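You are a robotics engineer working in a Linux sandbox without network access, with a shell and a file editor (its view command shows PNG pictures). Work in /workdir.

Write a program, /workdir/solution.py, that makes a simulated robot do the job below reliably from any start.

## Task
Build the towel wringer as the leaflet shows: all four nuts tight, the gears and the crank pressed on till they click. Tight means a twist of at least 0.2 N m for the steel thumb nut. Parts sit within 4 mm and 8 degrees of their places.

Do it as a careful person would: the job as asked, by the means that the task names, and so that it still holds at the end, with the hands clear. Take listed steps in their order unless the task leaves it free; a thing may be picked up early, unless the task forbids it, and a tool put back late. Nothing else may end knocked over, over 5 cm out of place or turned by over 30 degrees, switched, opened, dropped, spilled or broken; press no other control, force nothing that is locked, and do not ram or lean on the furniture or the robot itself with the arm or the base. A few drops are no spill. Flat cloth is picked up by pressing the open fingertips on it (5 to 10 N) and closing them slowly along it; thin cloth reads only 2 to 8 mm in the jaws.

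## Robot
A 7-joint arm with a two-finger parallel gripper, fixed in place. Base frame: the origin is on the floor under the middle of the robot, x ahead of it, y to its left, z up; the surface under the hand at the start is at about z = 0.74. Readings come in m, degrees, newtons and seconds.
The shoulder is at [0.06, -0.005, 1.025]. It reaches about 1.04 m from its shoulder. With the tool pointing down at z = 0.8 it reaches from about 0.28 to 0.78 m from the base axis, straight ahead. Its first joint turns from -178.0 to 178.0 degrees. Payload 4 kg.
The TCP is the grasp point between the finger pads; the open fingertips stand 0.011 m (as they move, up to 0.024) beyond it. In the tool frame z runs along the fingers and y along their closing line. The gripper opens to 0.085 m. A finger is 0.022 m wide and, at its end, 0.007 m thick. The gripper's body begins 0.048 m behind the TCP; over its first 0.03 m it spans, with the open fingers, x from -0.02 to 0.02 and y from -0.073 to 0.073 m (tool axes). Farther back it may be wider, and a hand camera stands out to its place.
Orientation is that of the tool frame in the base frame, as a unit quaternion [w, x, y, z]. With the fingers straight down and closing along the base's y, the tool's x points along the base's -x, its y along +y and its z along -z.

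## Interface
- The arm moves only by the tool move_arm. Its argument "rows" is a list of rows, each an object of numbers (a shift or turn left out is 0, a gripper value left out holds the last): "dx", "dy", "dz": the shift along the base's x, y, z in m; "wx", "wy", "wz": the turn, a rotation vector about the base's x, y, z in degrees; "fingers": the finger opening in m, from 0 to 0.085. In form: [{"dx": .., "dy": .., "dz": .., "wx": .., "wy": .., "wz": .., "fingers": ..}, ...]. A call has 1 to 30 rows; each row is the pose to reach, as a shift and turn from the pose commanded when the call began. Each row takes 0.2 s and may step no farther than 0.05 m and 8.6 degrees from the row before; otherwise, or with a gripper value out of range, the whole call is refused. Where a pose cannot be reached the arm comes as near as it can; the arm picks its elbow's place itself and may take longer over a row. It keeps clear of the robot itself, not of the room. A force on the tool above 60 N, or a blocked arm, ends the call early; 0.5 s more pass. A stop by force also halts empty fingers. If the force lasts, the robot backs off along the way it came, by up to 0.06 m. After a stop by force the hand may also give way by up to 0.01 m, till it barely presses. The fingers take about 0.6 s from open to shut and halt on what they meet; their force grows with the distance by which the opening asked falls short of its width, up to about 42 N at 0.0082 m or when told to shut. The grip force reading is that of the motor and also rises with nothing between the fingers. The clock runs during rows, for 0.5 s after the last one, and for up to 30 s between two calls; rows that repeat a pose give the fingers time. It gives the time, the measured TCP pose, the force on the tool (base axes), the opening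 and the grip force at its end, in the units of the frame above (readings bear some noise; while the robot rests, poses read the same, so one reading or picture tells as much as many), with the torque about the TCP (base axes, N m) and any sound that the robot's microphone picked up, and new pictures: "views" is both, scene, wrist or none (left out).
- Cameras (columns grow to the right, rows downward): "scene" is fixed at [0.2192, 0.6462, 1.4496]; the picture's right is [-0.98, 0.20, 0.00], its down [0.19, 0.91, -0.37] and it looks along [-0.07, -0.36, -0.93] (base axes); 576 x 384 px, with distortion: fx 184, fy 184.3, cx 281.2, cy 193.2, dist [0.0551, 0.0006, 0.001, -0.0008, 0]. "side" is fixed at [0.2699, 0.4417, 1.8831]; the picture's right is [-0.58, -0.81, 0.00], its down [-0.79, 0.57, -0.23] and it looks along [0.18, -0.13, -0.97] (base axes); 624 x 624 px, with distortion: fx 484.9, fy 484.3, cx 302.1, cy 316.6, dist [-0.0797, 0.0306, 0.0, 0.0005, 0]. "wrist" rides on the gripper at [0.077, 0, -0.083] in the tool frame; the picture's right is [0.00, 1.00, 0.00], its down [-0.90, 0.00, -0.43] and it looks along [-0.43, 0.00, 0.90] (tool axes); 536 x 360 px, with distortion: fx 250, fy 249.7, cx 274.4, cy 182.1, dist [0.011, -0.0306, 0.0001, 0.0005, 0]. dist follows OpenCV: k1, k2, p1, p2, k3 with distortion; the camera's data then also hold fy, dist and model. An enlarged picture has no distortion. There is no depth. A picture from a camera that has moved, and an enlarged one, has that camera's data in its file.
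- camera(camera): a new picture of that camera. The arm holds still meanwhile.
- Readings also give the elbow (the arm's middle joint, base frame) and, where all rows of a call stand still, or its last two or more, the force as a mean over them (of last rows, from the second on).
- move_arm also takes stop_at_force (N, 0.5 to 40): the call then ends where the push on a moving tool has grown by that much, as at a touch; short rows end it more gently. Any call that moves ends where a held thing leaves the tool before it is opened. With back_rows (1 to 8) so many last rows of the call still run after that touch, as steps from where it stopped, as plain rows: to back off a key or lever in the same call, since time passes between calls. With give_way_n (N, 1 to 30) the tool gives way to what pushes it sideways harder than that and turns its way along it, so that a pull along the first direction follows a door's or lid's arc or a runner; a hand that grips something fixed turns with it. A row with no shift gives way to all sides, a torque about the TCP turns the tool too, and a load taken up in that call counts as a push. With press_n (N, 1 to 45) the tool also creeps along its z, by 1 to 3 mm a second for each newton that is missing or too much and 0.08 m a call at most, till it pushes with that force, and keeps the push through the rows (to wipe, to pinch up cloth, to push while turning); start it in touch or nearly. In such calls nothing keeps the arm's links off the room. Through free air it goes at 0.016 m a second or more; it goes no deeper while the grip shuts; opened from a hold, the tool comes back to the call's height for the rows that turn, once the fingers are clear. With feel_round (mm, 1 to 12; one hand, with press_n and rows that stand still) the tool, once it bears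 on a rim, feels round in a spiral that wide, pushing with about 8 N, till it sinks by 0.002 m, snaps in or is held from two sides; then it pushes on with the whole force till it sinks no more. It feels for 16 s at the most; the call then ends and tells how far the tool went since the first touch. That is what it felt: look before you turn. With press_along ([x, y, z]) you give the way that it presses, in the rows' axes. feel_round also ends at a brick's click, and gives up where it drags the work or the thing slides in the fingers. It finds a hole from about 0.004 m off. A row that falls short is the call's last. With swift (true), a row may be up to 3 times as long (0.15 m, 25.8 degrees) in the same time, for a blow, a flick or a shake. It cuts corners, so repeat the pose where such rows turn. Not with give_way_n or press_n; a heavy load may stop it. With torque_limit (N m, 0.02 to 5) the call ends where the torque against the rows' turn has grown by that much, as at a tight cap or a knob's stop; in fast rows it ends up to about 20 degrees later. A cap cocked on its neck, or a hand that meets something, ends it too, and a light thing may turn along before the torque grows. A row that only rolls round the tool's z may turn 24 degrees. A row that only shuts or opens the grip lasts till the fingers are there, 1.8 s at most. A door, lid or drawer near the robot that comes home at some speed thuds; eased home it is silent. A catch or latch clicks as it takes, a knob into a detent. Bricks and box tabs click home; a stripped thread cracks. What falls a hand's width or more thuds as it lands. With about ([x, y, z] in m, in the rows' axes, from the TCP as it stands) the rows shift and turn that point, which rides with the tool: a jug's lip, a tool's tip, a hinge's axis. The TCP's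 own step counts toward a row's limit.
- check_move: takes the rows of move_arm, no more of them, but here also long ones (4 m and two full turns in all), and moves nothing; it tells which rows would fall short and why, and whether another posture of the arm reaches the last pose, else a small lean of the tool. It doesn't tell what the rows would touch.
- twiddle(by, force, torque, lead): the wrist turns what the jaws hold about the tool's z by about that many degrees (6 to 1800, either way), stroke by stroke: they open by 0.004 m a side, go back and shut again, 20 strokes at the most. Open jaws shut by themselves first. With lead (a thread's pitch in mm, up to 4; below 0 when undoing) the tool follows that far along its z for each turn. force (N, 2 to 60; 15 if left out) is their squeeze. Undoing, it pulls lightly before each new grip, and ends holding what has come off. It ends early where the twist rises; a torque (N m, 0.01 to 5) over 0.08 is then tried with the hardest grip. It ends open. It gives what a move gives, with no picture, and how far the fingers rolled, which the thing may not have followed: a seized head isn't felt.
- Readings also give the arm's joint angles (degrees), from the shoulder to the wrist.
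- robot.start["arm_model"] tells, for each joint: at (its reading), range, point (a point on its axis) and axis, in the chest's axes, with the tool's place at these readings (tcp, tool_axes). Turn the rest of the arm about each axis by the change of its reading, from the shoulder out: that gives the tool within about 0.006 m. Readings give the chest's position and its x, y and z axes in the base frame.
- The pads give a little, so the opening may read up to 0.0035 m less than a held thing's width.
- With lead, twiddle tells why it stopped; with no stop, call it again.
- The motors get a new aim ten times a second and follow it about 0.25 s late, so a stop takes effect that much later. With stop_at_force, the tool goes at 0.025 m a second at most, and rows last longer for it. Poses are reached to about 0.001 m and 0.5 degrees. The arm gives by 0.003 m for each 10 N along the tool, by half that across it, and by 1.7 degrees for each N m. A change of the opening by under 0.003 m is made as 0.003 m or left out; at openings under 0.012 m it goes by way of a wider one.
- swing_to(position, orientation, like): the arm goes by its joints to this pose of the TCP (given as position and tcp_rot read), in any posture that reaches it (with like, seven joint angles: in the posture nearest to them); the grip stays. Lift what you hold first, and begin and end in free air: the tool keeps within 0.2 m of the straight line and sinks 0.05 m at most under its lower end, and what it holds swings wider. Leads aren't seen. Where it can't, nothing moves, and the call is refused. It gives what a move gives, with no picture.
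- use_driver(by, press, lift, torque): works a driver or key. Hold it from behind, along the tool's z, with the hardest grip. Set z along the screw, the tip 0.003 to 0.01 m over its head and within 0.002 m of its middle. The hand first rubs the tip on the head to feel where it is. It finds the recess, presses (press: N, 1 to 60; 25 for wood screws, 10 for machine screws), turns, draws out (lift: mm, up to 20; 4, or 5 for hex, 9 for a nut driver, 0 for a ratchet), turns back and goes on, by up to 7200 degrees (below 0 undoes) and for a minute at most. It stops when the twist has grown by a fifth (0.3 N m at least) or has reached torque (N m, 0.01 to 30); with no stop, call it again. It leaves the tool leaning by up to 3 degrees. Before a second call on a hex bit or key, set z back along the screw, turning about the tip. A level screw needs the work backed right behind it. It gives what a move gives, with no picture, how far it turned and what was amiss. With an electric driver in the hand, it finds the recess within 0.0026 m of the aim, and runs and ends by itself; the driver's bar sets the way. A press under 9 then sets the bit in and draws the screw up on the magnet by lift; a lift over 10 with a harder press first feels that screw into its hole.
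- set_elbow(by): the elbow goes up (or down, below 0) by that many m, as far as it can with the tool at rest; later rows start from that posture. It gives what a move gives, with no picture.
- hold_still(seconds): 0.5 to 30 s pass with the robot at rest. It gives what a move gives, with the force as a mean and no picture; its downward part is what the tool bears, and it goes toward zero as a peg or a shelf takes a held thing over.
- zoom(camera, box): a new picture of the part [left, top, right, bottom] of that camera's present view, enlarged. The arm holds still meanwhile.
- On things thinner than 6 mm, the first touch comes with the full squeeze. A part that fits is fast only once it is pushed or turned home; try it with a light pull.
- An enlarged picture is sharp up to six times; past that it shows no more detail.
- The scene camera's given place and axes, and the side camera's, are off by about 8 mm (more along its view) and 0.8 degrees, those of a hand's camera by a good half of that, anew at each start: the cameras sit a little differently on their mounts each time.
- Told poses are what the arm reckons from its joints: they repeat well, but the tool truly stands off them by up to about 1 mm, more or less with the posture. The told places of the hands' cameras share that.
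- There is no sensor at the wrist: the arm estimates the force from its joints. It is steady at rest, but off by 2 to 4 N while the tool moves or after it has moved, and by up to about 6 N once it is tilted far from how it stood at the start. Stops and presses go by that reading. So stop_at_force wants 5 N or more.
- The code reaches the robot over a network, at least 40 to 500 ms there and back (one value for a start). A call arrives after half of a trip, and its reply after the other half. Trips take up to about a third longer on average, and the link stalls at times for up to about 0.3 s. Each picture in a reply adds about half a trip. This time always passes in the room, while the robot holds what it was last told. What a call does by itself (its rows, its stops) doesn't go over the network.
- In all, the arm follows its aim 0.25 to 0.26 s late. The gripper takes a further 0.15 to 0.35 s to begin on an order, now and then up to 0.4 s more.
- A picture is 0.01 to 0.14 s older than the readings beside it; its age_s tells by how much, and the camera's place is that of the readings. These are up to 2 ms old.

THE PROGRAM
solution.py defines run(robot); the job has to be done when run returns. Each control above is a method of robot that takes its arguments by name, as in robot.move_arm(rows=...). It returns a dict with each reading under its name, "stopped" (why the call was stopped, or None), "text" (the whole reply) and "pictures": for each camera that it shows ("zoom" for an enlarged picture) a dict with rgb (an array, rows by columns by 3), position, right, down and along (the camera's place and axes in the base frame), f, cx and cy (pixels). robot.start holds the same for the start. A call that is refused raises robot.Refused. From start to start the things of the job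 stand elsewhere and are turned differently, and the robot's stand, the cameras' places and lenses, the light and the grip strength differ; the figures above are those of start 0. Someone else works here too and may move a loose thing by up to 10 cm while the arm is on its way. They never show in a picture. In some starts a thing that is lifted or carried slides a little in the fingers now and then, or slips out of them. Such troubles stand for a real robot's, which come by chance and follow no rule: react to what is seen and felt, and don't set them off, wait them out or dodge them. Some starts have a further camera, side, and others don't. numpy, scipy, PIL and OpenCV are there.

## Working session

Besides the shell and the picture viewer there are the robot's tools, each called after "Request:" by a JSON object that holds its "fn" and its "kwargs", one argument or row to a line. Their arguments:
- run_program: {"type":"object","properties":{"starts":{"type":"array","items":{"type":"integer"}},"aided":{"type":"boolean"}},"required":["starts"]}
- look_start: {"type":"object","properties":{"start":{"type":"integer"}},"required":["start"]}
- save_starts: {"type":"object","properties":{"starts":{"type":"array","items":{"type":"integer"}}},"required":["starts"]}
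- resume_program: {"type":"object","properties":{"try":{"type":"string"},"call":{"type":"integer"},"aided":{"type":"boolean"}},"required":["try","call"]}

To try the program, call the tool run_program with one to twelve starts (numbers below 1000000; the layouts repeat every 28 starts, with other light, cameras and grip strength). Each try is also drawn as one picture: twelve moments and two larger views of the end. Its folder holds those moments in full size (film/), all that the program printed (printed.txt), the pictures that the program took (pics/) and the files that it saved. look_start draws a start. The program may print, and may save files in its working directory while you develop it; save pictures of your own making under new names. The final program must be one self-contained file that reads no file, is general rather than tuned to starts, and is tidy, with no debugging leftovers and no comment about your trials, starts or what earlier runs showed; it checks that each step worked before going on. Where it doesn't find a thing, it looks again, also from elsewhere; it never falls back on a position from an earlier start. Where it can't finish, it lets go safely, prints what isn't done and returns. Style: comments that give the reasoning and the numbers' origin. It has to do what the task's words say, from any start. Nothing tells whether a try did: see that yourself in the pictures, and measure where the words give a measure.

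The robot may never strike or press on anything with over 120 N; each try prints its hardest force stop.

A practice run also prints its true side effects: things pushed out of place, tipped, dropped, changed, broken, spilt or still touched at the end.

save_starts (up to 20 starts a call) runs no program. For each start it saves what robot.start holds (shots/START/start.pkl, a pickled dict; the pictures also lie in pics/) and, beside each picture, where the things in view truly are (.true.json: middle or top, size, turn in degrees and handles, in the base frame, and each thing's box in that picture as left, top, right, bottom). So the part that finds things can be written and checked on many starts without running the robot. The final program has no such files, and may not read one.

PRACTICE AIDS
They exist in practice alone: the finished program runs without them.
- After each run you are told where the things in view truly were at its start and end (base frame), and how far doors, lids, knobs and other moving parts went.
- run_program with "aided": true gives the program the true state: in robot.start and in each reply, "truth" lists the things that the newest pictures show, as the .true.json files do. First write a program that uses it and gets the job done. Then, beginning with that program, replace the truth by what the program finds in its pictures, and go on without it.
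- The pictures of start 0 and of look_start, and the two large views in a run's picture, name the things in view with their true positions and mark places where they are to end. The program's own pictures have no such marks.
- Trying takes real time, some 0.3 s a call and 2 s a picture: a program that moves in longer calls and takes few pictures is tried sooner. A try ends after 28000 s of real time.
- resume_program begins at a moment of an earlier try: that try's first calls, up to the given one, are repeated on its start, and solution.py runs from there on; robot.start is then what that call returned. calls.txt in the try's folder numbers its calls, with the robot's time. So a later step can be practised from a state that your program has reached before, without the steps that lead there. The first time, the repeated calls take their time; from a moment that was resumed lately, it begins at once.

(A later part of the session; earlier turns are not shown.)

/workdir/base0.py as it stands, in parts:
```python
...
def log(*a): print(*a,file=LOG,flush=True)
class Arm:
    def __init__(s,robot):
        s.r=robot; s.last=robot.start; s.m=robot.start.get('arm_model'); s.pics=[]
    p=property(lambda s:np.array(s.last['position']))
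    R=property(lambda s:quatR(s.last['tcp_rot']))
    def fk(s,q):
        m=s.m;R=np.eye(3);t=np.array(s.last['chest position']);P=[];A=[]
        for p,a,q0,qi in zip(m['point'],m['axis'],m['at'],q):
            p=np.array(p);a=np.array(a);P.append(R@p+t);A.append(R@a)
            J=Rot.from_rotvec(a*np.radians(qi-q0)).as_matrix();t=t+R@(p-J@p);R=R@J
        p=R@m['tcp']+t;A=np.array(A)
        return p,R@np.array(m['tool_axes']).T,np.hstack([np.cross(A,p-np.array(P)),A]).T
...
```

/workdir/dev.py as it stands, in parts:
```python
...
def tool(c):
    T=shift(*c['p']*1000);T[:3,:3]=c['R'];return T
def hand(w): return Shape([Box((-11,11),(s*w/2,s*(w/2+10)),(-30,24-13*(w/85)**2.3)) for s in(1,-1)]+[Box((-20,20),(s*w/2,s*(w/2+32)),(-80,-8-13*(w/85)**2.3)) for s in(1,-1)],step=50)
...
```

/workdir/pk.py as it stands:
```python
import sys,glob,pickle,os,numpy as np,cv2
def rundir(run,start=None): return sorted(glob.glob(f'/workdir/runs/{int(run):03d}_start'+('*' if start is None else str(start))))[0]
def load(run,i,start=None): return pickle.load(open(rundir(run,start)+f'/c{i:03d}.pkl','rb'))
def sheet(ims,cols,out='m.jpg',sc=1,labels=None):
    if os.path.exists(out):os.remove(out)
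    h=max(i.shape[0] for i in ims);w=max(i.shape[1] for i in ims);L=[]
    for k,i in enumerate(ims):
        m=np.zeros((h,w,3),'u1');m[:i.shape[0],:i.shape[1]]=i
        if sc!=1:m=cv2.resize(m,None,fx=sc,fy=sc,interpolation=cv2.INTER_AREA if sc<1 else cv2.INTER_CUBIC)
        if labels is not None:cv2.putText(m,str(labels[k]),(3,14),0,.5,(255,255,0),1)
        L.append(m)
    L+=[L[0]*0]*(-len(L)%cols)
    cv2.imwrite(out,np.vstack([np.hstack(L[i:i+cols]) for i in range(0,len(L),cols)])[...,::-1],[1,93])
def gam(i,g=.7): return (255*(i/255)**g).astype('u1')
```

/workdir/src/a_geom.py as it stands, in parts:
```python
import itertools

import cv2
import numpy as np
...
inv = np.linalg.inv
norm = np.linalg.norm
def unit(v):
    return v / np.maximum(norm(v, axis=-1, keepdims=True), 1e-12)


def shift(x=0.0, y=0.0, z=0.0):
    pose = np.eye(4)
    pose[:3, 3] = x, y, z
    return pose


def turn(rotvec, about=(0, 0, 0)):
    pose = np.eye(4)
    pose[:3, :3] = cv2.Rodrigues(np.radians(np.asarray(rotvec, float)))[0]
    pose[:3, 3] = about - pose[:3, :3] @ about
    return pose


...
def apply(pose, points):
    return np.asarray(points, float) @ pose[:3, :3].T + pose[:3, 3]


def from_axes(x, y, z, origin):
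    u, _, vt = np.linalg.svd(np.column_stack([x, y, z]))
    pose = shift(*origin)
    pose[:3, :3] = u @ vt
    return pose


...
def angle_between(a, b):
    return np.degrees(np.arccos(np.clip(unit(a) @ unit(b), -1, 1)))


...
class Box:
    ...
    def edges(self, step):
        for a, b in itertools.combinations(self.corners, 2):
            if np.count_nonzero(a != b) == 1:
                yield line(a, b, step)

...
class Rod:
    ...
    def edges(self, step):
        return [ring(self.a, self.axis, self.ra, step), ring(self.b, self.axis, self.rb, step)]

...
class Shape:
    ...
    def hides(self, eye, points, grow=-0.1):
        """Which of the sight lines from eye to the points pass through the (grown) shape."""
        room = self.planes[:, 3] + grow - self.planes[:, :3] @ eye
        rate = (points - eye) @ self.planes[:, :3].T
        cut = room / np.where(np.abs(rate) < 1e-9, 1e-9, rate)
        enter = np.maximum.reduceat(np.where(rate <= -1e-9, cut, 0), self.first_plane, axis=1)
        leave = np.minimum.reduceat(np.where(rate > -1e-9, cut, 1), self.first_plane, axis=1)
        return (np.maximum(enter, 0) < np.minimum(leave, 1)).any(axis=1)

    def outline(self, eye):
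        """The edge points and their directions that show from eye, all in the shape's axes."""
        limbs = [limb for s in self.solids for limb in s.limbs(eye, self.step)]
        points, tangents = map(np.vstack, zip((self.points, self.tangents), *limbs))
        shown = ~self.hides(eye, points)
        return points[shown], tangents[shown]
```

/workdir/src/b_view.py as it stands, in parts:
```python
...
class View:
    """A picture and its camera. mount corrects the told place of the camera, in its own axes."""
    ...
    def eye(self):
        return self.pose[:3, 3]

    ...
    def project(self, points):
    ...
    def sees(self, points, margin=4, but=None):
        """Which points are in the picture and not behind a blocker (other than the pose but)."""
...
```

View /workdir/m.jpg

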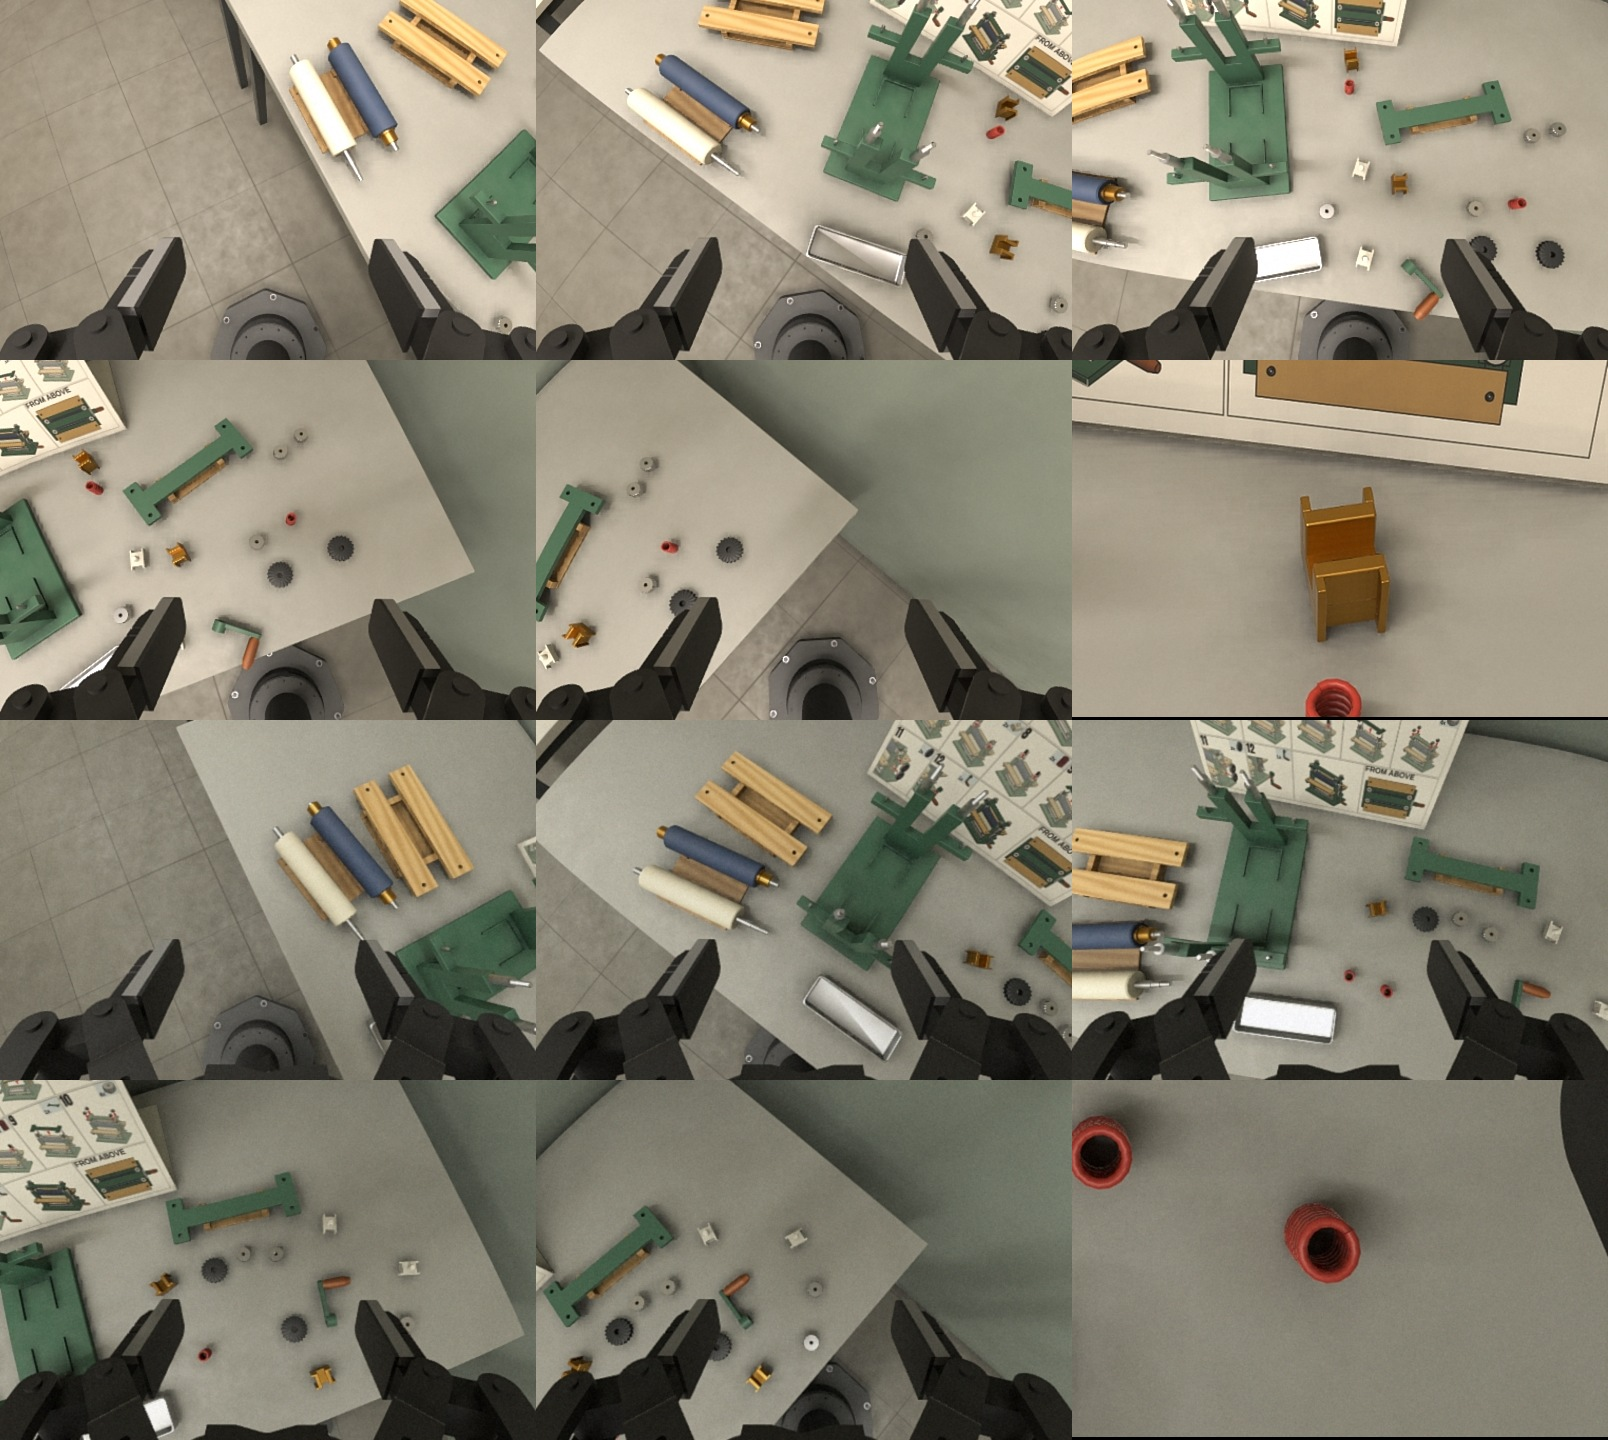

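```bash
cd /workdir && python -c "
from pk import *
ids=[(6,25),(6,27),(6,33),(6,41),(6,43),(6,47),(6,49),(6,51),(5,37),(5,38),(5,39),(5,33)]
sheet([gam(load(*i)['rgb']) for i in ids],3,labels=ids)"; python -c "import cv2;print(cv2.__version__)"
```

```text
4.12.0
```

View /workdir/m.jpg

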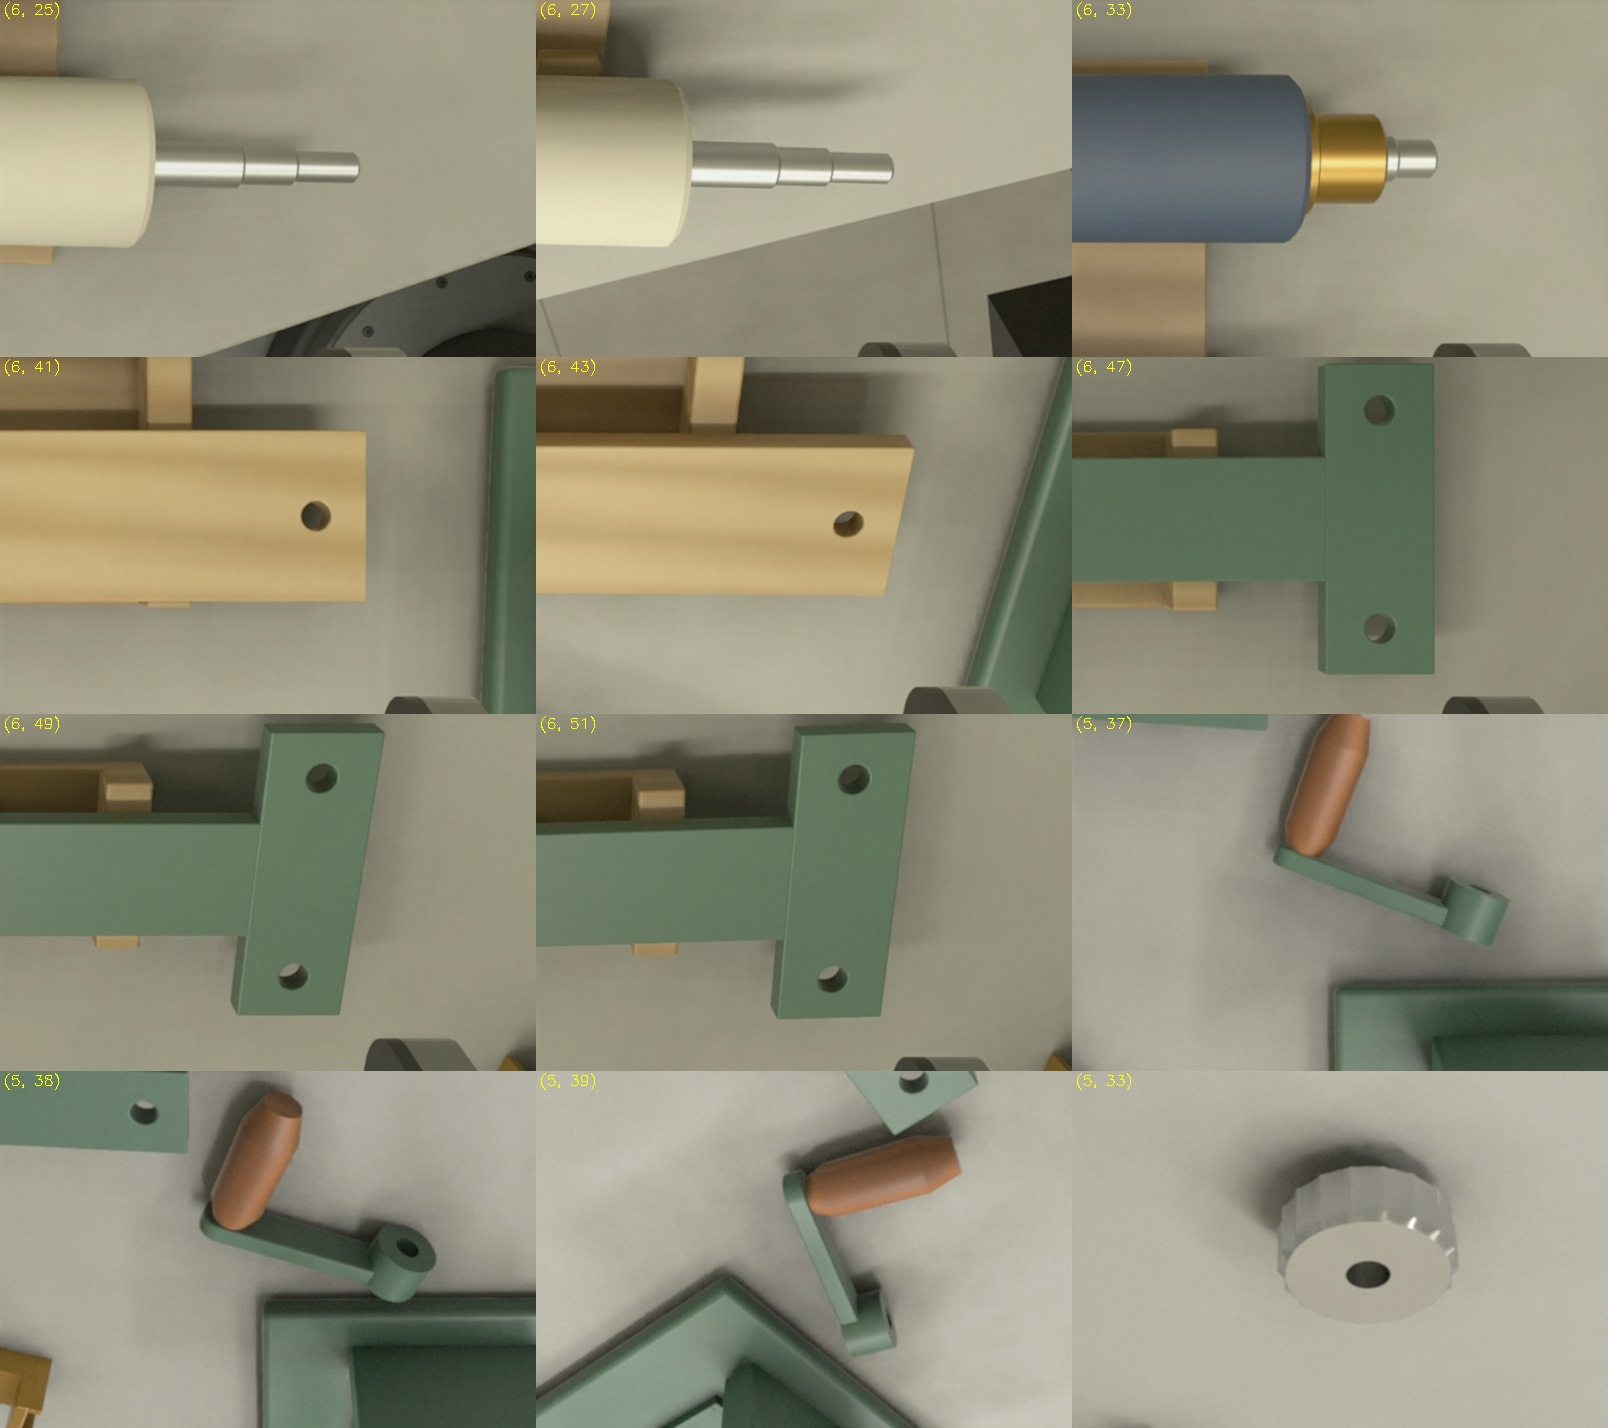

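```bash
cd /workdir && time python fitparts.py; python - <<'E'
import json,glob,numpy as np
# board geometry: minimal roll needed
for s in range(28):
    T={}
    for f in glob.glob(f'shots/{s}/pics/*.true.json'):
        j=json.load(open(f))
        L=j if isinstance(j,list) else j.get('things',j)
        for t in L: T[(t['name'],tuple(t.get('centre',t.get('top'))))]=t
    o=[]
    for (n,c),t in T.items():
        if 'board' in n or 'frame' in n:
            c=np.array(c[:2])*1000-(60,0);y=t.get('yaw',t.get('yaw_deg',t.get('turn')))
            o.append('%s r%.0f off%.0f'%(n[:4],np.hypot(*c),(y-np.degrees(np.arctan2(c[1],c[0])))%180-90))
    print(s,sorted(o))
print(t)
E
```

```text
0.42   [ 567.44 -268.07  740.54] [-0.   -0.    0.42] x=11.3 y=11.8 fl=11.6 i=6.7 h=25.8 fi=8.7 fy=16.9
0.23   [ 469.01 -230.76  740.28] [-0.    0.    0.18] x=11.4 y=12.0 z0=4.7 h=13.8 fi=8.7 fy=16.9 r=4.9 c=22.1 t=24.0 r2=3.5 lx=8.6 ly=11.8
0.34   [377.96 113.49 740.  ] [-0. -0.  0.] h=9.7 r=22.8 i=5.3
0.33   [459.23 -54.55 740.4 ] [0. 0. 0.] h=14.6 c=12.3 r=12.4 r2=12.3 i=3.2
0.59   [ 440.13 -182.09  740.  ] [-0. -0. -0.] b=1.3 h=24.6 r=8.5 i=5.1
0.17   [355.64 397.77 768.28] [-0.13  0.04 -1.29] e0=-113.6 L=87.7 R=22.0 r1=5.9 e1=113.4 r2=5.0 e2=127.4 r3=4.0 e3=143.5
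0.34   [430.78 370.85 768.  ] [-0.31  0.11 -0.24] L=88.5 R=22.0 rf=14.9 f=90.0 rb=11.6 b=109.1 r1=4.0 e1=112.0 r2=5.0 e2=124.2
0.15   [537.22 368.53 759.05] [ 0.   -0.   -0.09] x=113.0 y=21.9 h=7.9 hx=100.1 hy=-0.0 r=3.8
0.25   [ 643.64 -269.91  758.6 ] [-0.   -0.    0.17] x=114.1 y=39.8 h=8.1 hx=100.2 hy=28.0 r=3.9 i=86.4 w=15.9
0.44   [351.17  92.77 740.  ] [ 0.   -0.01 -0.38] x=79.4 y=26.1 h=21.1 t=0.0 b=1.6
[552.22 129.16 750.  ] [610.9  111.23 750.  ]
0.26   [554.52 128.21 750.83] [-0.9   2.84  0.53] L=61.1 H=16.0 R=11.0 w=7.1 a0=0.2 a1=6.7 h1=7.0 h2=45.2 h3=56.1 q0=7.2 q1=8.9 q2=9.5 q3=5.9 r=4.1
0 ['feed r788 off-52', 'feed r837 off-48', 'wrin r533 off-27']
1 ['feed r761 off-20', 'feed r833 off-19', 'wrin r625 off-28']
2 ['feed r827 off-58', 'feed r869 off-53', 'wrin r605 off-22']
3 ['feed r831 off-18', 'feed r903 off-17', 'wrin r648 off80']
4 ['feed r824 off-49', 'feed r876 off-46', 'wrin r649 off-38']
5 ['feed r731 off-47', 'feed r784 off-43', 'wrin r586 off-40']
6 ['feed r762 off-13', 'feed r837 off-12', 'wrin r632 off74']
7 ['feed r748 off-29', 'feed r815 off-27', 'wrin r587 off30']
8 ['feed r773 off-24', 'feed r844 off-22', 'wrin r572 off-24']
9 ['feed r703 off-43', 'feed r761 off-39', 'wrin r592 off-14']
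10 ['feed r816 off-31', 'feed r881 off-29', 'wrin r596 off61']
11 ['feed r763 off-37', 'feed r825 off-34', 'wrin r579 off66']
12 ['feed r822 off-32', 'feed r888 off-29', 'wrin r614 off77']
13 ['feed r692 off-37', 'feed r754 off-34', 'wrin r626 off83']
14 ['feed r670 off-45', 'feed r726 off-41', 'wrin r552 off67']
15 ['feed r784 off-51', 'feed r834 off-47', 'wrin r517 off-11']
16 ['feed r777 off-66', 'feed r811 off-61', 'wrin r610 off49']
17 ['feed r630 off-27', 'feed r698 off-24', 'wrin r472 off-15']
18 ['feed r770 off-36', 'feed r832 off-33', 'wrin r581 off82']
19 ['feed r678 off-46', 'feed r733 off-42', 'wrin r453 off-22']
20 ['feed r770 off-47', 'feed r823 off-43', 'wrin r621 off-16']
21 ['feed r684 off-57', 'feed r728 off-52', 'wrin r514 off-14']
22 ['feed r795 off-39', 'feed r856 off-36', 'wrin r604 off-15']
23 ['feed r696 off-29', 'feed r764 off-26', 'wrin r610 off-11']
24 ['feed r774 off-39', 'feed r834 off-36', 'wrin r600 off72']
25 ['feed r772 off-8', 'feed r848 off-8', 'wrin r546 off-21']
26 ['feed r604 off-38', 'feed r665 off-34', 'wrin r453 off-14']
27 ['feed r769 off-55', 'feed r815 off-51', 'wrin r498 off-27']
{'name': 'steel thumb nut', 'centre': [0.306, -0.279, 0.747], 'size': [0.026, 0.026, 0.015], 'yaw': -44.0, 'tilt': 0, 'foot_top_z': [0.74, 0.755], 'box': [364, 67, 371, 74]}
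real	0m10.740s
user	0m15.702s
sys	0m0.210s
```

```bash
cd /workdir && cat > t.py <<'E'
from dev import *
import collections
D=collections.defaultdict(list)
for s in (3,5,6,7,10,14,15,22):
    C=[pickle.load(open(f,'rb')) for f in sorted(glob.glob(rundir(9,s)+'/c*.pkl'))]
    C=[c for c in C if c['tag']=='survey']
    T={}
    for c in C:
        for t in c['truth']:T[t['name'],tuple(t['centre'])]=t
    tab=np.median(C[2]['rgb'][60:240].reshape(-1,3),0);print(s,tab,[np.median(c['rgb'][:240].reshape(-1,3),0) for c in C],[round(float(View(c,np.eye(4)).grain),2) for c in C[2:3]],len(T))
    for c in C:
        v=View(c,np.eye(4));v.blockers=[(hand(85),tool(c),4)]
        bg=cv2.medianBlur(v.rgb,61).astype(float)
        for (n,p),t in T.items():
            P=np.array([p])*1000.
            if 'frame' in n:P[0,2]=750
            if v.sees(P,8)[0]:
                u,w=v.project(P)[0].round().astype(int);a=np.median(v.rgb[w-3:w+4,u-3:u+4].reshape(-1,3),0)+4
                l=np.log(a/tab);D[n].append([l[0]-l[1],l[2]-l[1],np.log(a.mean()/bg[w,u].mean())])
for n,a in D.items():print(n,len(a),*np.percentile(a,[5,25,50,75,95],axis=0).T)
E
python t.py; python -c "
from pk import *
sheet([cv2.imread(f'shots/{s}/pics/000_wrist.png')[...,::-1] for s in range(40)],8,sc=.4,labels=range(40))"
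```

```text
3 [185. 175. 154.] [array([169., 158., 137.]), array([181., 170., 147.]), array([184., 173., 152.]), array([167., 158., 139.]), array([143., 144., 124.])] [0.91] 16
5 [122. 118. 106.] [array([133., 127., 114.]), array([137., 132., 117.]), array([123., 119., 107.]), array([118., 114., 103.]), array([110., 114., 102.])] [1.17] 16
6 [152. 143. 121.] [array([154., 144., 121.]), array([147., 137., 115.]), array([153., 143., 121.]), array([139., 131., 111.]), array([112., 113.,  95.])] [1.12] 16
7 [119. 111.  96.] [array([138., 127., 109.]), array([146., 136., 116.]), array([119., 111.,  96.]), array([137., 128., 112.]), array([96., 96., 82.])] [0.98] 16
10 [121. 111.  91.] [array([122., 111.,  92.]), array([135., 124., 101.]), array([122., 111.,  91.]), array([122., 112.,  93.]), array([101.,  98.,  80.])] [1.1] 16
14 [131. 127. 111.] [array([140., 136., 119.]), array([142., 139., 121.]), array([132., 129., 113.]), array([126., 123., 109.]), array([113., 116., 102.])] [1.48] 16
15 [133. 131. 113.] [array([128., 124., 106.]), array([149., 147., 125.]), array([134., 132., 115.]), array([120., 119., 103.]), array([ 98., 104.,  89.])] [0.72] 16
22 [123. 112.  95.] [array([134., 120., 101.]), array([135., 122., 103.]), array([123., 112.,  95.]), array([111., 101.,  86.]), array([106., 104.,  88.])] [0.84] 16
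wringer frame 29 [-0.37 -0.35 -0.35 -0.32 -0.31] [-0.14 -0.13 -0.13 -0.11 -0.1 ] [0.04 0.06 0.06 0.07 0.13]
lower roller 17 [-0.06 -0.01 -0.    0.02  0.02] [-0.04 -0.03 -0.02 -0.01  0.05] [0.25 0.31 0.34 0.37 0.4 ]
upper roller 21 [-0.16 -0.15 -0.14 -0.14 -0.13] [0.28 0.29 0.3  0.3  0.31] [-0.14 -0.02  0.01  0.06  0.09]
feed board 45 [0.13 0.15 0.17 0.19 0.2 ] [-0.38 -0.35 -0.31 -0.29 -0.28] [0.05 0.1  0.15 0.2  0.23]
drip pan 12 [-0.06 -0.04 -0.03 -0.02 -0.01] [0.07 0.09 0.1  0.13 0.14] [0.27 0.41 0.47 0.5  0.56]
bearing block 39 [0.27 0.32 0.36 0.46 0.54] [-1.51 -1.09 -0.91 -0.75 -0.64] [-1.11 -0.93 -0.76 -0.59 -0.09]
pressure saddle 38 [-0.01 -0.    0.    0.01  0.01] [-0.01 -0.    0.    0.01  0.02] [0.11 0.21 0.28 0.31 0.33]
coil spring 36 [0.14 0.62 0.73 0.82 0.89] [-0.11 -0.07 -0.05 -0.02  0.  ] [-0.9  -0.78 -0.66 -0.55 -0.35]
bridge 25 [-0.36 -0.35 -0.34 -0.33 -0.33] [-0.14 -0.14 -0.13 -0.13 -0.12] [-0.34 -0.3  -0.23 -0.16 -0.11]
steel thumb nut 50 [-0.2  -0.02  0.    0.01  0.01] [-0.08 -0.01  0.    0.03  0.09] [-0.42 -0.22 -0.11 -0.03  0.32]
```

View /workdir/m.jpg

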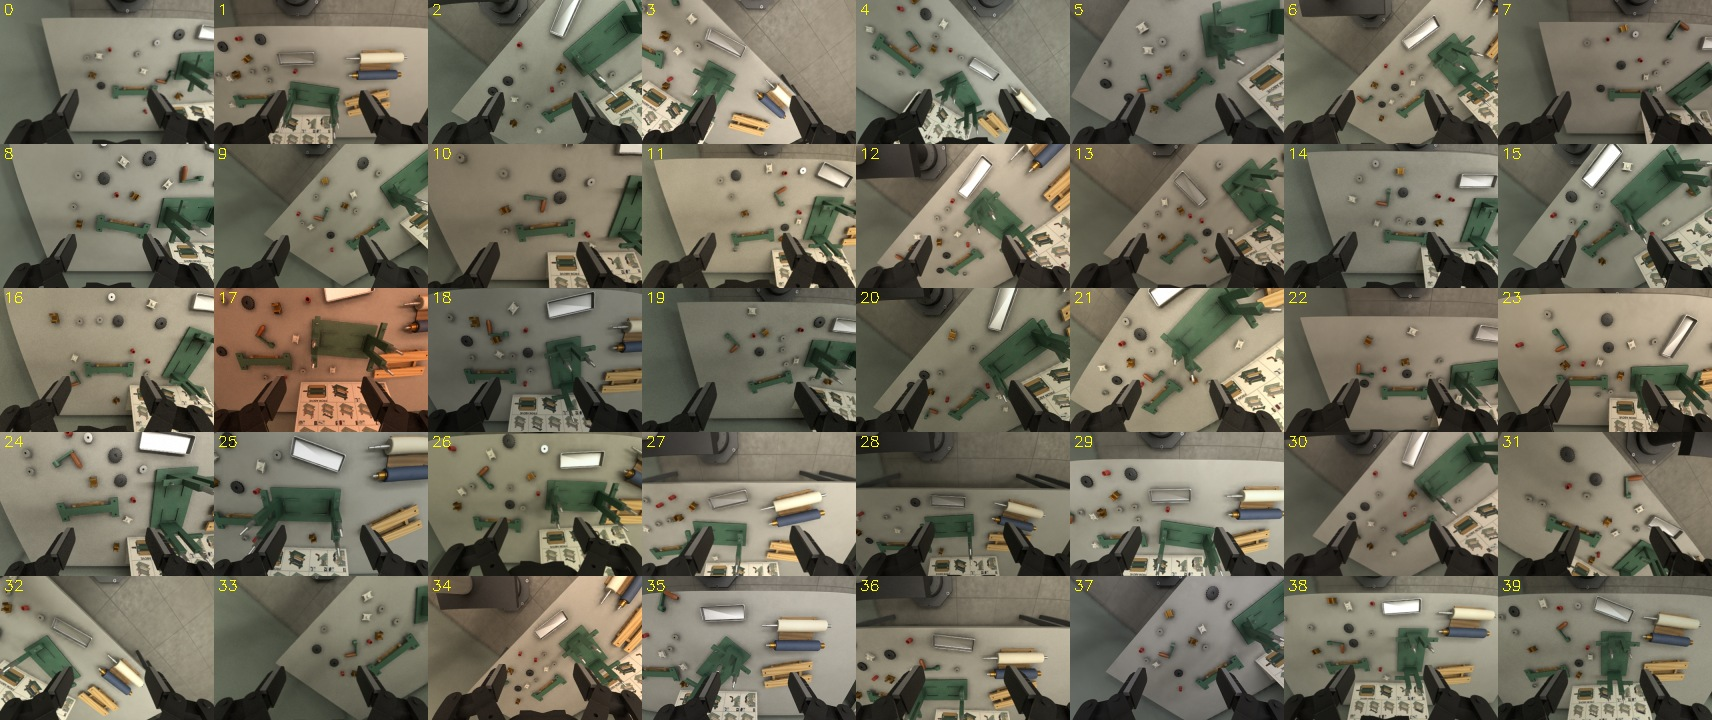

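```bash
cd /workdir && cat > src/b_view.py <<'E'


# ---------------------------------------------------------------------------------------------
# Pictures, and fitting shapes to their edges.
# ---------------------------------------------------------------------------------------------

# Each material's log(red / green) and log(blue / green), less those of the grey table, and the
# spread about that. Taken against the table, they hold in any light.
HUES = {"green": (-0.35, -0.13, 0.10), "blue": (-0.14, 0.30, 0.10), "wood": (0.17, -0.32, 0.10),
        "brass": (0.38, -0.95, 0.38), "red": (0.75, -0.05, 0.22), "brown": (0.45, -0.30, 0.15),
        "grey": (0.0, 0.04, 0.13)}


class View:
    """A picture without distortion, and its camera.

    mount corrects the told place of the camera, in its own axes; white is the table's colour.
    """

    def __init__(self, picture, mount, white):
        self.rgb, self.white = np.ascontiguousarray(picture["rgb"], np.uint8), white
        self.size = np.array(self.rgb.shape[1::-1])
        self.told = from_axes(picture["right"], picture["down"], picture["along"],
                              1000 * np.asarray(picture["position"]))
        self.pose = self.told @ mount
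        self.focal = np.array([picture["f"], picture.get("fy", picture["f"])])
        # The told centre counts from the corner of the first pixel, arrays from its middle.
        self.middle = np.array([picture["cx"], picture["cy"]]) - 0.5
        if np.any(picture.get("dist", 0)):
            lens = np.vstack([np.column_stack([np.diag(self.focal), self.middle]), Z])
            maps = cv2.initUndistortRectifyMap(lens, np.array(picture["dist"], float), None, lens,
                                               self.rgb.shape[1::-1], cv2.CV_32FC1)
            self.rgb = cv2.remap(self.rgb, *maps, cv2.INTER_CUBIC, borderMode=cv2.BORDER_REPLICATE)
        self.blockers = []      # (shape, pose, margin) of whatever may hide things
        self.paints = {}

    @property
    def eye(self):
        return self.pose[:3, 3]

    @cached_property
    def tones(self):
        """Brightness and two colour differences; the root evens out edges in light and shade."""
        mix = np.float32([[1 / 3, 1 / 3, 1 / 3], [0.8, -0.8, 0], [0.4, 0.4, -0.8]])
        return 22 * np.sqrt(cv2.GaussianBlur(self.rgb.astype(np.float32), (0, 0), 0.8) + 10) @ mix.T

    @cached_property
    def grain(self):
        """The edge strength that the camera's noise alone gives."""
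        rows = self.tones[::12]
        return 0.75 * np.median(norm(rows[:, 2:] - rows[:, :-2], axis=2))

    @cached_property
    def edge_maps(self):
        """For normals at 0, 22.5, ... degrees: how clear (0-1) an edge lies within a pixel."""
        down, right = np.gradient(self.tones, axis=(0, 1))
        slopes = [norm(np.float32(np.cos(a)) * right + np.float32(np.sin(a)) * down, axis=2)
                  for a in np.arange(8) * np.pi / 8]
        slopes = [np.maximum(slopes[k] - 1.5 * slopes[k - 4] - self.grain, 0) for k in range(8)]
        return np.stack([cv2.dilate(s / (s + 2), np.ones((3, 3))) for s in slopes])

    def paint(self, name):
        """How much (0-1) each pixel looks like a material."""
        if name not in self.paints:
            rgb = np.log(cv2.GaussianBlur(self.rgb / self.white, (0, 0), 0.7) + 0.02)
            red, blue, spread = HUES.get(name, HUES["grey"])
            off = np.hypot(rgb[..., 0] - rgb[..., 1] - red, rgb[..., 2] - rgb[..., 1] - blue)
            like = np.exp(-0.5 * (off / spread) ** 3)
            if name not in HUES:
                # Colourless things differ from the table round them in brightness alone.
                around = cv2.medianBlur(self.rgb, 9 if name == "hole" else 101)
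                bright = np.mean(rgb - np.log(around / self.white + 0.02), axis=2)
                like = {"white": like * np.clip(bright / 0.15, 0, 1),
                        "black": np.sqrt(like) * np.clip(-bright / 0.25 - 1, 0, 1),
                        "hole": np.clip(-bright / 0.25 - 0.2, 0, 1)}[name]
            self.paints[name] = like.astype(np.float32)
        return self.paints[name]

    def project(self, points):
        local = (np.asarray(points, float) - self.eye) @ self.pose[:3, :3]
        return self.middle + self.focal * local[..., :2] / np.maximum(local[..., 2:], 1.0)

    def on_level(self, pixels, height):
        xy = (np.reshape(pixels, (-1, 2)) - self.middle) / self.focal
        rays = np.column_stack([xy, np.ones(len(xy))]) @ self.pose[:3, :3].T
        return self.eye + rays * ((height - self.eye[2]) / np.minimum(rays[:, 2:], -1e-3))

    def scale(self, point):
        """Pixels per mm at a point."""
        return self.focal[0] / max((point - self.eye) @ self.pose[:3, 2], 50)

    def covers(self, pixels, margin=0):
        return np.all((pixels >= margin) & (pixels <= self.size - 1 - margin), axis=-1)

    def sees(self, points, margin=4):
        """Which points are in the picture and not behind a blocker."""
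        seen = self.covers(self.project(points), margin)
        for shape, pose, grow in self.blockers:
            if seen.any():
                back = inv(pose)
                seen[seen] = ~shape.hides(apply(back, self.eye), apply(back, points[seen]), grow)
        return seen

    def silhouette(self, bodies):
        """A mask of the pixels that show any of the (shape, pose, ...) bodies."""
        mask = np.zeros(self.rgb.shape[:2], np.uint8)
        for shape, pose, *_ in bodies:
            for solid in shape.solids:
                corners = self.project(apply(pose, solid.corners)).clip(-2e4, 2e4)
                cv2.fillConvexPoly(mask, cv2.convexHull(corners.round().astype(np.int32)), 1)
        return cv2.dilate(mask, np.ones((3, 3))) > 0

    def trace(self, shape, pose):
        """The shape's edge points that show here: in the room, as pixels, and their normals."""
        points, tangents = shape.outline(apply(inv(pose), self.eye))
        points, tangents = apply(pose, points), tangents @ pose[:3, :3].T
        end_on = np.abs(np.sum(tangents * unit(points - self.eye), axis=1)) > 0.97
        points, tangents = points[~end_on], tangents[~end_on]
        pixels = self.project(points)
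        return points, pixels, unit(self.project(points + tangents) - pixels)[:, ::-1] * (1, -1)

    def find_edges(self, pixels, normals, reach):
        """The offsets of the three best edges along each normal, and how clear each is (0-1)."""
        steps = np.arange(-reach - 2, reach + 3)[None, :, None]
        profile = 0
        for side in (-1.5, 0, 1.5):
            at = (pixels + side * normals[:, ::-1] * (1, -1))[:, None] + steps * normals[:, None]
            profile = profile + cv2.remap(self.tones, at.astype(np.float32), None,
                                          cv2.INTER_LINEAR, borderMode=cv2.BORDER_REPLICATE)
        strength = norm(profile[:, 2:] - profile[:, :-2], axis=2) / 6
        left, mid, right = strength[:, :-2], strength[:, 1:-1], strength[:, 2:]
        peaks = np.where((mid >= left) & (mid > right), np.maximum(mid - self.grain, 0), 0)
        offsets = np.arange(-reach, reach + 1) + np.clip(
            0.5 * (right - left) / np.maximum(2 * mid - left - right, 1e-6), -0.5, 0.5)
        best = np.argsort(-peaks, axis=1)[:, :3]
        peaks = np.take_along_axis(peaks, best, 1)
        clear = peaks / (peaks + 1.5) * np.sqrt(peaks / np.maximum(peaks[:, :1], 1e-6))
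        return np.take_along_axis(offsets, best, 1), clear


class Match:
    """The edges that a view shows within reach (mm) of a shape's outline."""

    def __init__(self, view, shape, pose, reach):
        points, pixels, normals = view.trace(shape, pose)
        seen = view.sees(points)
        self.view, self.points, self.shown = view, points[seen], seen.mean()
        if seen.any():
            self.slopes = np.column_stack([
                np.sum((view.project(self.points + 0.1 * axis) - pixels[seen]) * normals[seen], 1)
                for axis in (X, Y, Z)]) * 10
            self.reach = max(2.5, reach * view.scale(self.points.mean(0)))
            self.offsets, self.clear = view.find_edges(pixels[seen], normals[seen],
                                                       int(np.ceil(self.reach)))

    def rates(self, basis):
        """How many pixels each point moves for a mm along, or a degree about, the basis' axes."""
        slopes = self.slopes @ basis[:3, :3]
        return np.hstack([slopes, np.radians(np.cross(apply(inv(basis), self.points), slopes))])

    def pull(self, moved, width):
        """Where the edges draw points that have moved so far, and with what weight.

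        Edges beyond about width * reach count as other things'. Neighbouring points share their
        errors, so each is given only a part of the weight that its own scatter would earn.
        """
        spread = width * self.reach
        near = self.clear * np.exp(-0.5 * ((self.offsets - moved[:, None]) / spread) ** 2) + 1e-9
        total = near.sum(1)
        return (near * self.offsets).sum(1) / total, total / (total + 0.5) / (1.5 * spread) ** 2

    def support(self):
        """For each point, how clear (0-1) an edge lies on it."""
        return np.max(self.clear * np.exp(-0.5 * (self.offsets / (0.35 * self.reach)) ** 2), axis=1)


def matches_of(views, shape, pose, reach):
    found = [Match(view, shape, pose, reach) for view in views]
    return [match for match in found if len(match.points)]


def settle(matches, rates, doubt, so_far):
    """The step of some unknowns that lays the outlines on the edges; doubt is their prior."""
    step = np.zeros(len(doubt))
    for width in (0.7, 0.5, 0.4, 0.3, 0.3, 0.25):
        normal, right = np.diag(1 / np.square(doubt)), -so_far / np.square(doubt)
        for match, rate in zip(matches, rates):
            goal, weight = match.pull(rate @ step, width)
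            normal += rate.T @ (rate * weight[:, None])
            right += rate.T @ (goal * weight)
        step = np.linalg.solve(normal, right)
    return step


def motion(step):
    return shift(*step[:3]) @ turn(step[3:])


def fit(views, shape, pose, doubt, reaches, basis=None):
    """Refine a pose on the views' edges; also gives the share of its outline that they bear out.

    doubt tells by how much it may be off, along and about the axes of basis (by default the
    room's axes at its middle); reaches tells how far edges are sought in each round.
    """
    basis = shift(*apply(pose, shape.centre)) if basis is None else basis
    local, moved = inv(basis) @ pose, np.zeros(6)
    for reach in reaches:
        matches = matches_of(views, shape, pose, reach)
        here = basis @ shift(*moved[:3])
        moved = moved + settle(matches, [m.rates(here) for m in matches], doubt, moved)
        pose = basis @ motion(moved) @ local
    support = [m.support() for m in matches_of(views, shape, pose, 1.2)]
    return pose, sum(s.sum() for s in support) / (sum(len(s) for s in support) + 10)


def calibrate(views, shape, pose):
    """The camera's mount, and the pose of a thing that stands level, from views all round it."""
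    # The mount is said to be off by about 5 mm (more along the view) and 0.5 degrees.
    doubt = np.array([6, 6, 12, 0.6, 0.6, 0.6, 20, 20, 3, 0.03, 0.03, 5])
    start, moved = pose, np.zeros(12)
    for reach in (16, 12, 8, 6, 4, 3, 2, 1.5, 1, 1, 1):
        matches = matches_of(views, shape, pose, reach)
        rates = [np.hstack([-m.rates(m.view.pose), m.rates(start @ shift(*moved[6:9]))])
                 for m in matches]
        moved = moved + settle(matches, rates, doubt, moved)
        mount, pose = motion(moved[:6]), start @ motion(moved[6:])
        for view in views:
            view.pose = view.told @ mount
    return mount, pose
E
python - <<'E'
import re
s=open('/workdir/src/a_geom.py').read()
s=s.replace("import itertools\n","import itertools\nfrom functools import cached_property\n")
s=s.replace('''        room = self.planes[:, 3] + grow''','''        sights = unit(points - eye)
        if norm(np.cross(sights, self.centre - eye), axis=1).min() > self.radius + 2 * grow:
            return np.zeros(len(points), bool)
        room = self.planes[:, 3] + grow''')
open('/workdir/src/a_geom.py','w').write(s)
E
python - <<'E'
import cv2,numpy as np,sys
sys.path.insert(0,'/workdir')
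from pk import *
a=cv2.imread('/workdir/shots/0/pics/000_side.png')[60:320,40:330,::-1];b=cv2.imread('/workdir/shots/0/pics/000_scene.png')[:260,60:350,::-1]
sheet([a,b],2,sc=3)
E
```

```text
(no output)
```

View /workdir/m.jpg

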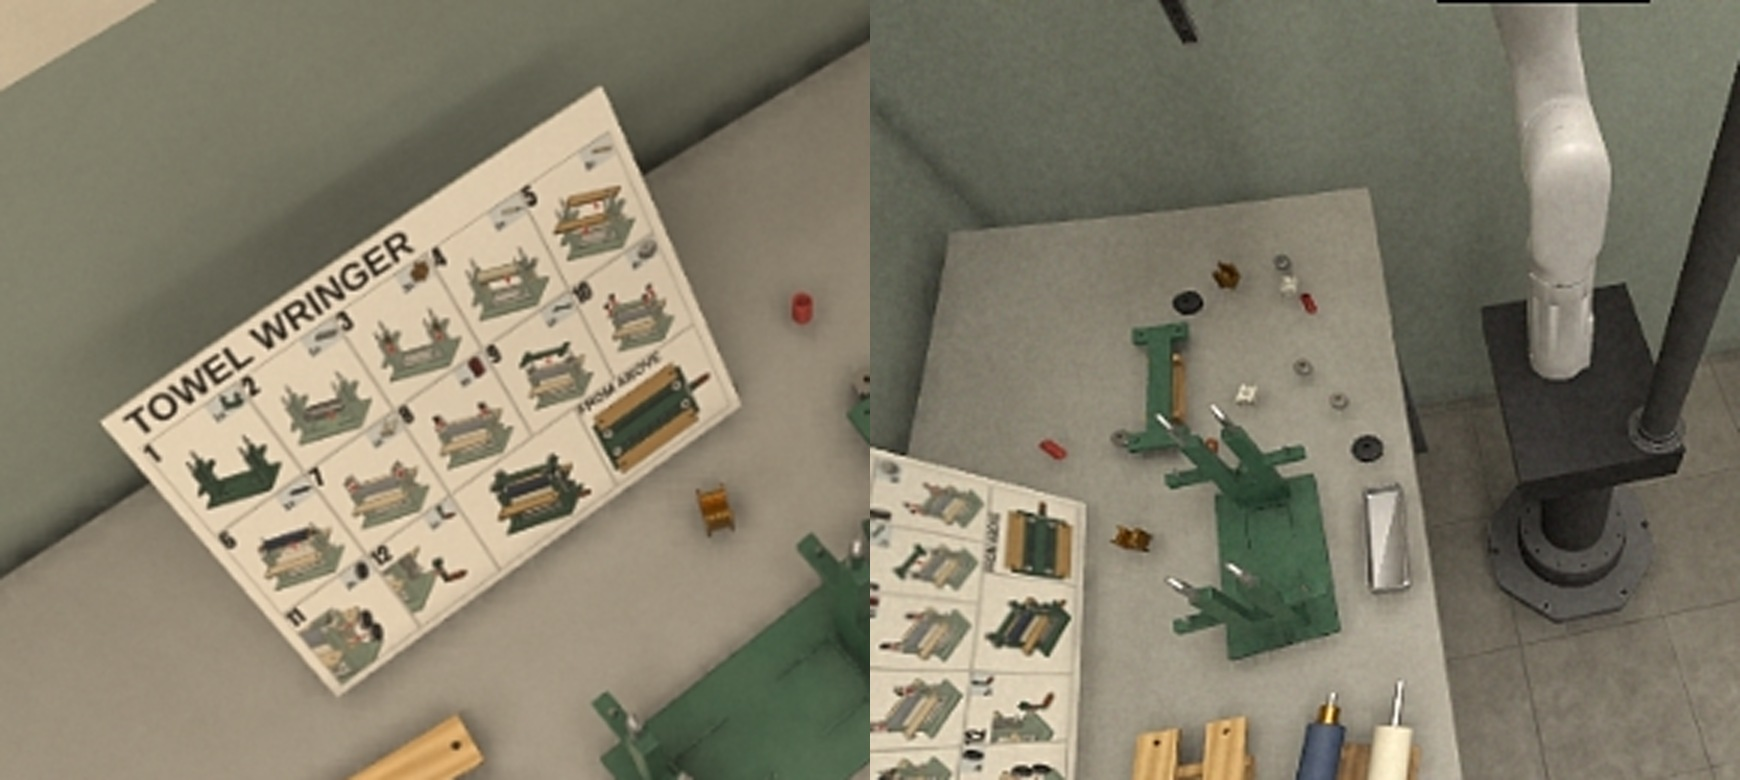

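```bash
cd /workdir && cat > dev.py <<'E'
from pk import *
import time
for f in sorted(glob.glob('/workdir/src/*.py')): exec(compile(open(f).read(),f,'exec'))
np.set_printoptions(precision=2,suppress=True,linewidth=200)
def tool(c):
    T=shift(*c['p']*1000);T[:3,:3]=c['R'];return T
def draw(v,items,sc=1,col=(255,0,255),im=None):
    if im is None: im=cv2.resize(gam(v.rgb),None,fx=sc,fy=sc,interpolation=cv2.INTER_CUBIC)
    for sh,T in items:
        P,px,_=v.trace(sh,T)
        for p in px[v.sees(P)]:
            x,y=np.round((p+.5)*sc-.5).astype(int);im[y,x]=col
            if sc>1: im[y,x+1]=col
    return im
E
cat > t.py <<'E'
from dev import *
s=pickle.load(open('shots/0/start.pkl','rb'));c=s['pictures']['side']
K=np.array([[c['f'],0,c['cx']-.5],[0,c['fy'],c['cy']-.5],[0,0,1]])
px=np.array([(101,424),(600,87),(742,404),(337,697),(140,450),(609,131),(732,402),(340,685),(693,325),(655,235),(268,612),(207,535)])/3+(40,60)-1/3
v=View(c,np.eye(4),1);px=cv2.undistortPoints(px[:,None],K,np.array(c['dist']),P=K)[:,0]
B=v.on_level(px[2:4],742);w=norm(B[0]-B[1]);print(B,w)
for z in range(900,1100,2):
    T=v.on_level(px[:2],z)
    if norm(T[0]-T[1])<w:break
print(T,norm(T[0]-B[1]),angle_between(T[0]-B[1],Z))
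H=cv2.getPerspectiveTransform(np.float32(px[:4]),np.float32([(-w/2,norm(T[0]-B[1])),(w/2,norm(T[0]-B[1])),(w/2,0),(-w/2,0)]))
print(cv2.perspectiveTransform(px[None,4:],H))
import json
for s in range(28,40):
    T={}
    for f in glob.glob(f'shots/{s}/pics/*.true.json'):
        j=json.load(open(f))
        for t in (j if isinstance(j,list) else j.get('things',j)): T[(t['name'],tuple(t.get('centre',t.get('top'))))]=t
    o=[]
    for (n,c),t in T.items():
        if 'board' in n or 'frame' in n:
            c=np.array(c[:2])*1000-(60,0);y=t['yaw']
            o.append('%s r%.0f off%.0f'%(n[:4],np.hypot(*c),(y-np.degrees(np.arctan2(c[1],c[0])))%180-90))
    print(s,sorted(o))
E
python t.py
```

```text
[[770.99 129.45 742.  ]
 [750.58 551.14 742.  ]] 422.18530313627423
[[902.75 558.62 998.  ]
 [923.66 137.54 998.  ]] 297.9095162290083 30.759533587452513
[[[-202.42  267.21]
  [ 203.56  266.95]
  [ 203.62    7.74]
  [-202.86    7.88]
  [ 200.41   91.96]
  [ 202.65  177.26]
  [-208.32  102.85]
  [-205.38  185.33]]]
28 ['feed r788 off-52', 'feed r837 off-48', 'wrin r533 off-27']
29 ['feed r761 off-20', 'feed r833 off-19', 'wrin r625 off-28']
30 ['feed r827 off-58', 'feed r869 off-53', 'wrin r605 off-22']
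31 ['feed r831 off-18', 'feed r903 off-17', 'wrin r648 off80']
32 ['feed r824 off-49', 'feed r876 off-46', 'wrin r649 off-38']
33 ['feed r730 off-47', 'feed r785 off-43', 'wrin r586 off-40']
34 ['feed r762 off-13', 'feed r837 off-12', 'wrin r632 off74']
35 ['feed r748 off-29', 'feed r816 off-27', 'wrin r587 off30']
36 ['feed r773 off-24', 'feed r844 off-22', 'wrin r572 off-24']
37 ['feed r703 off-43', 'feed r761 off-39', 'wrin r592 off-14']
38 ['feed r816 off-31', 'feed r881 off-29', 'wrin r596 off61']
39 ['feed r763 off-37', 'feed r825 off-34', 'wrin r579 off66']
```

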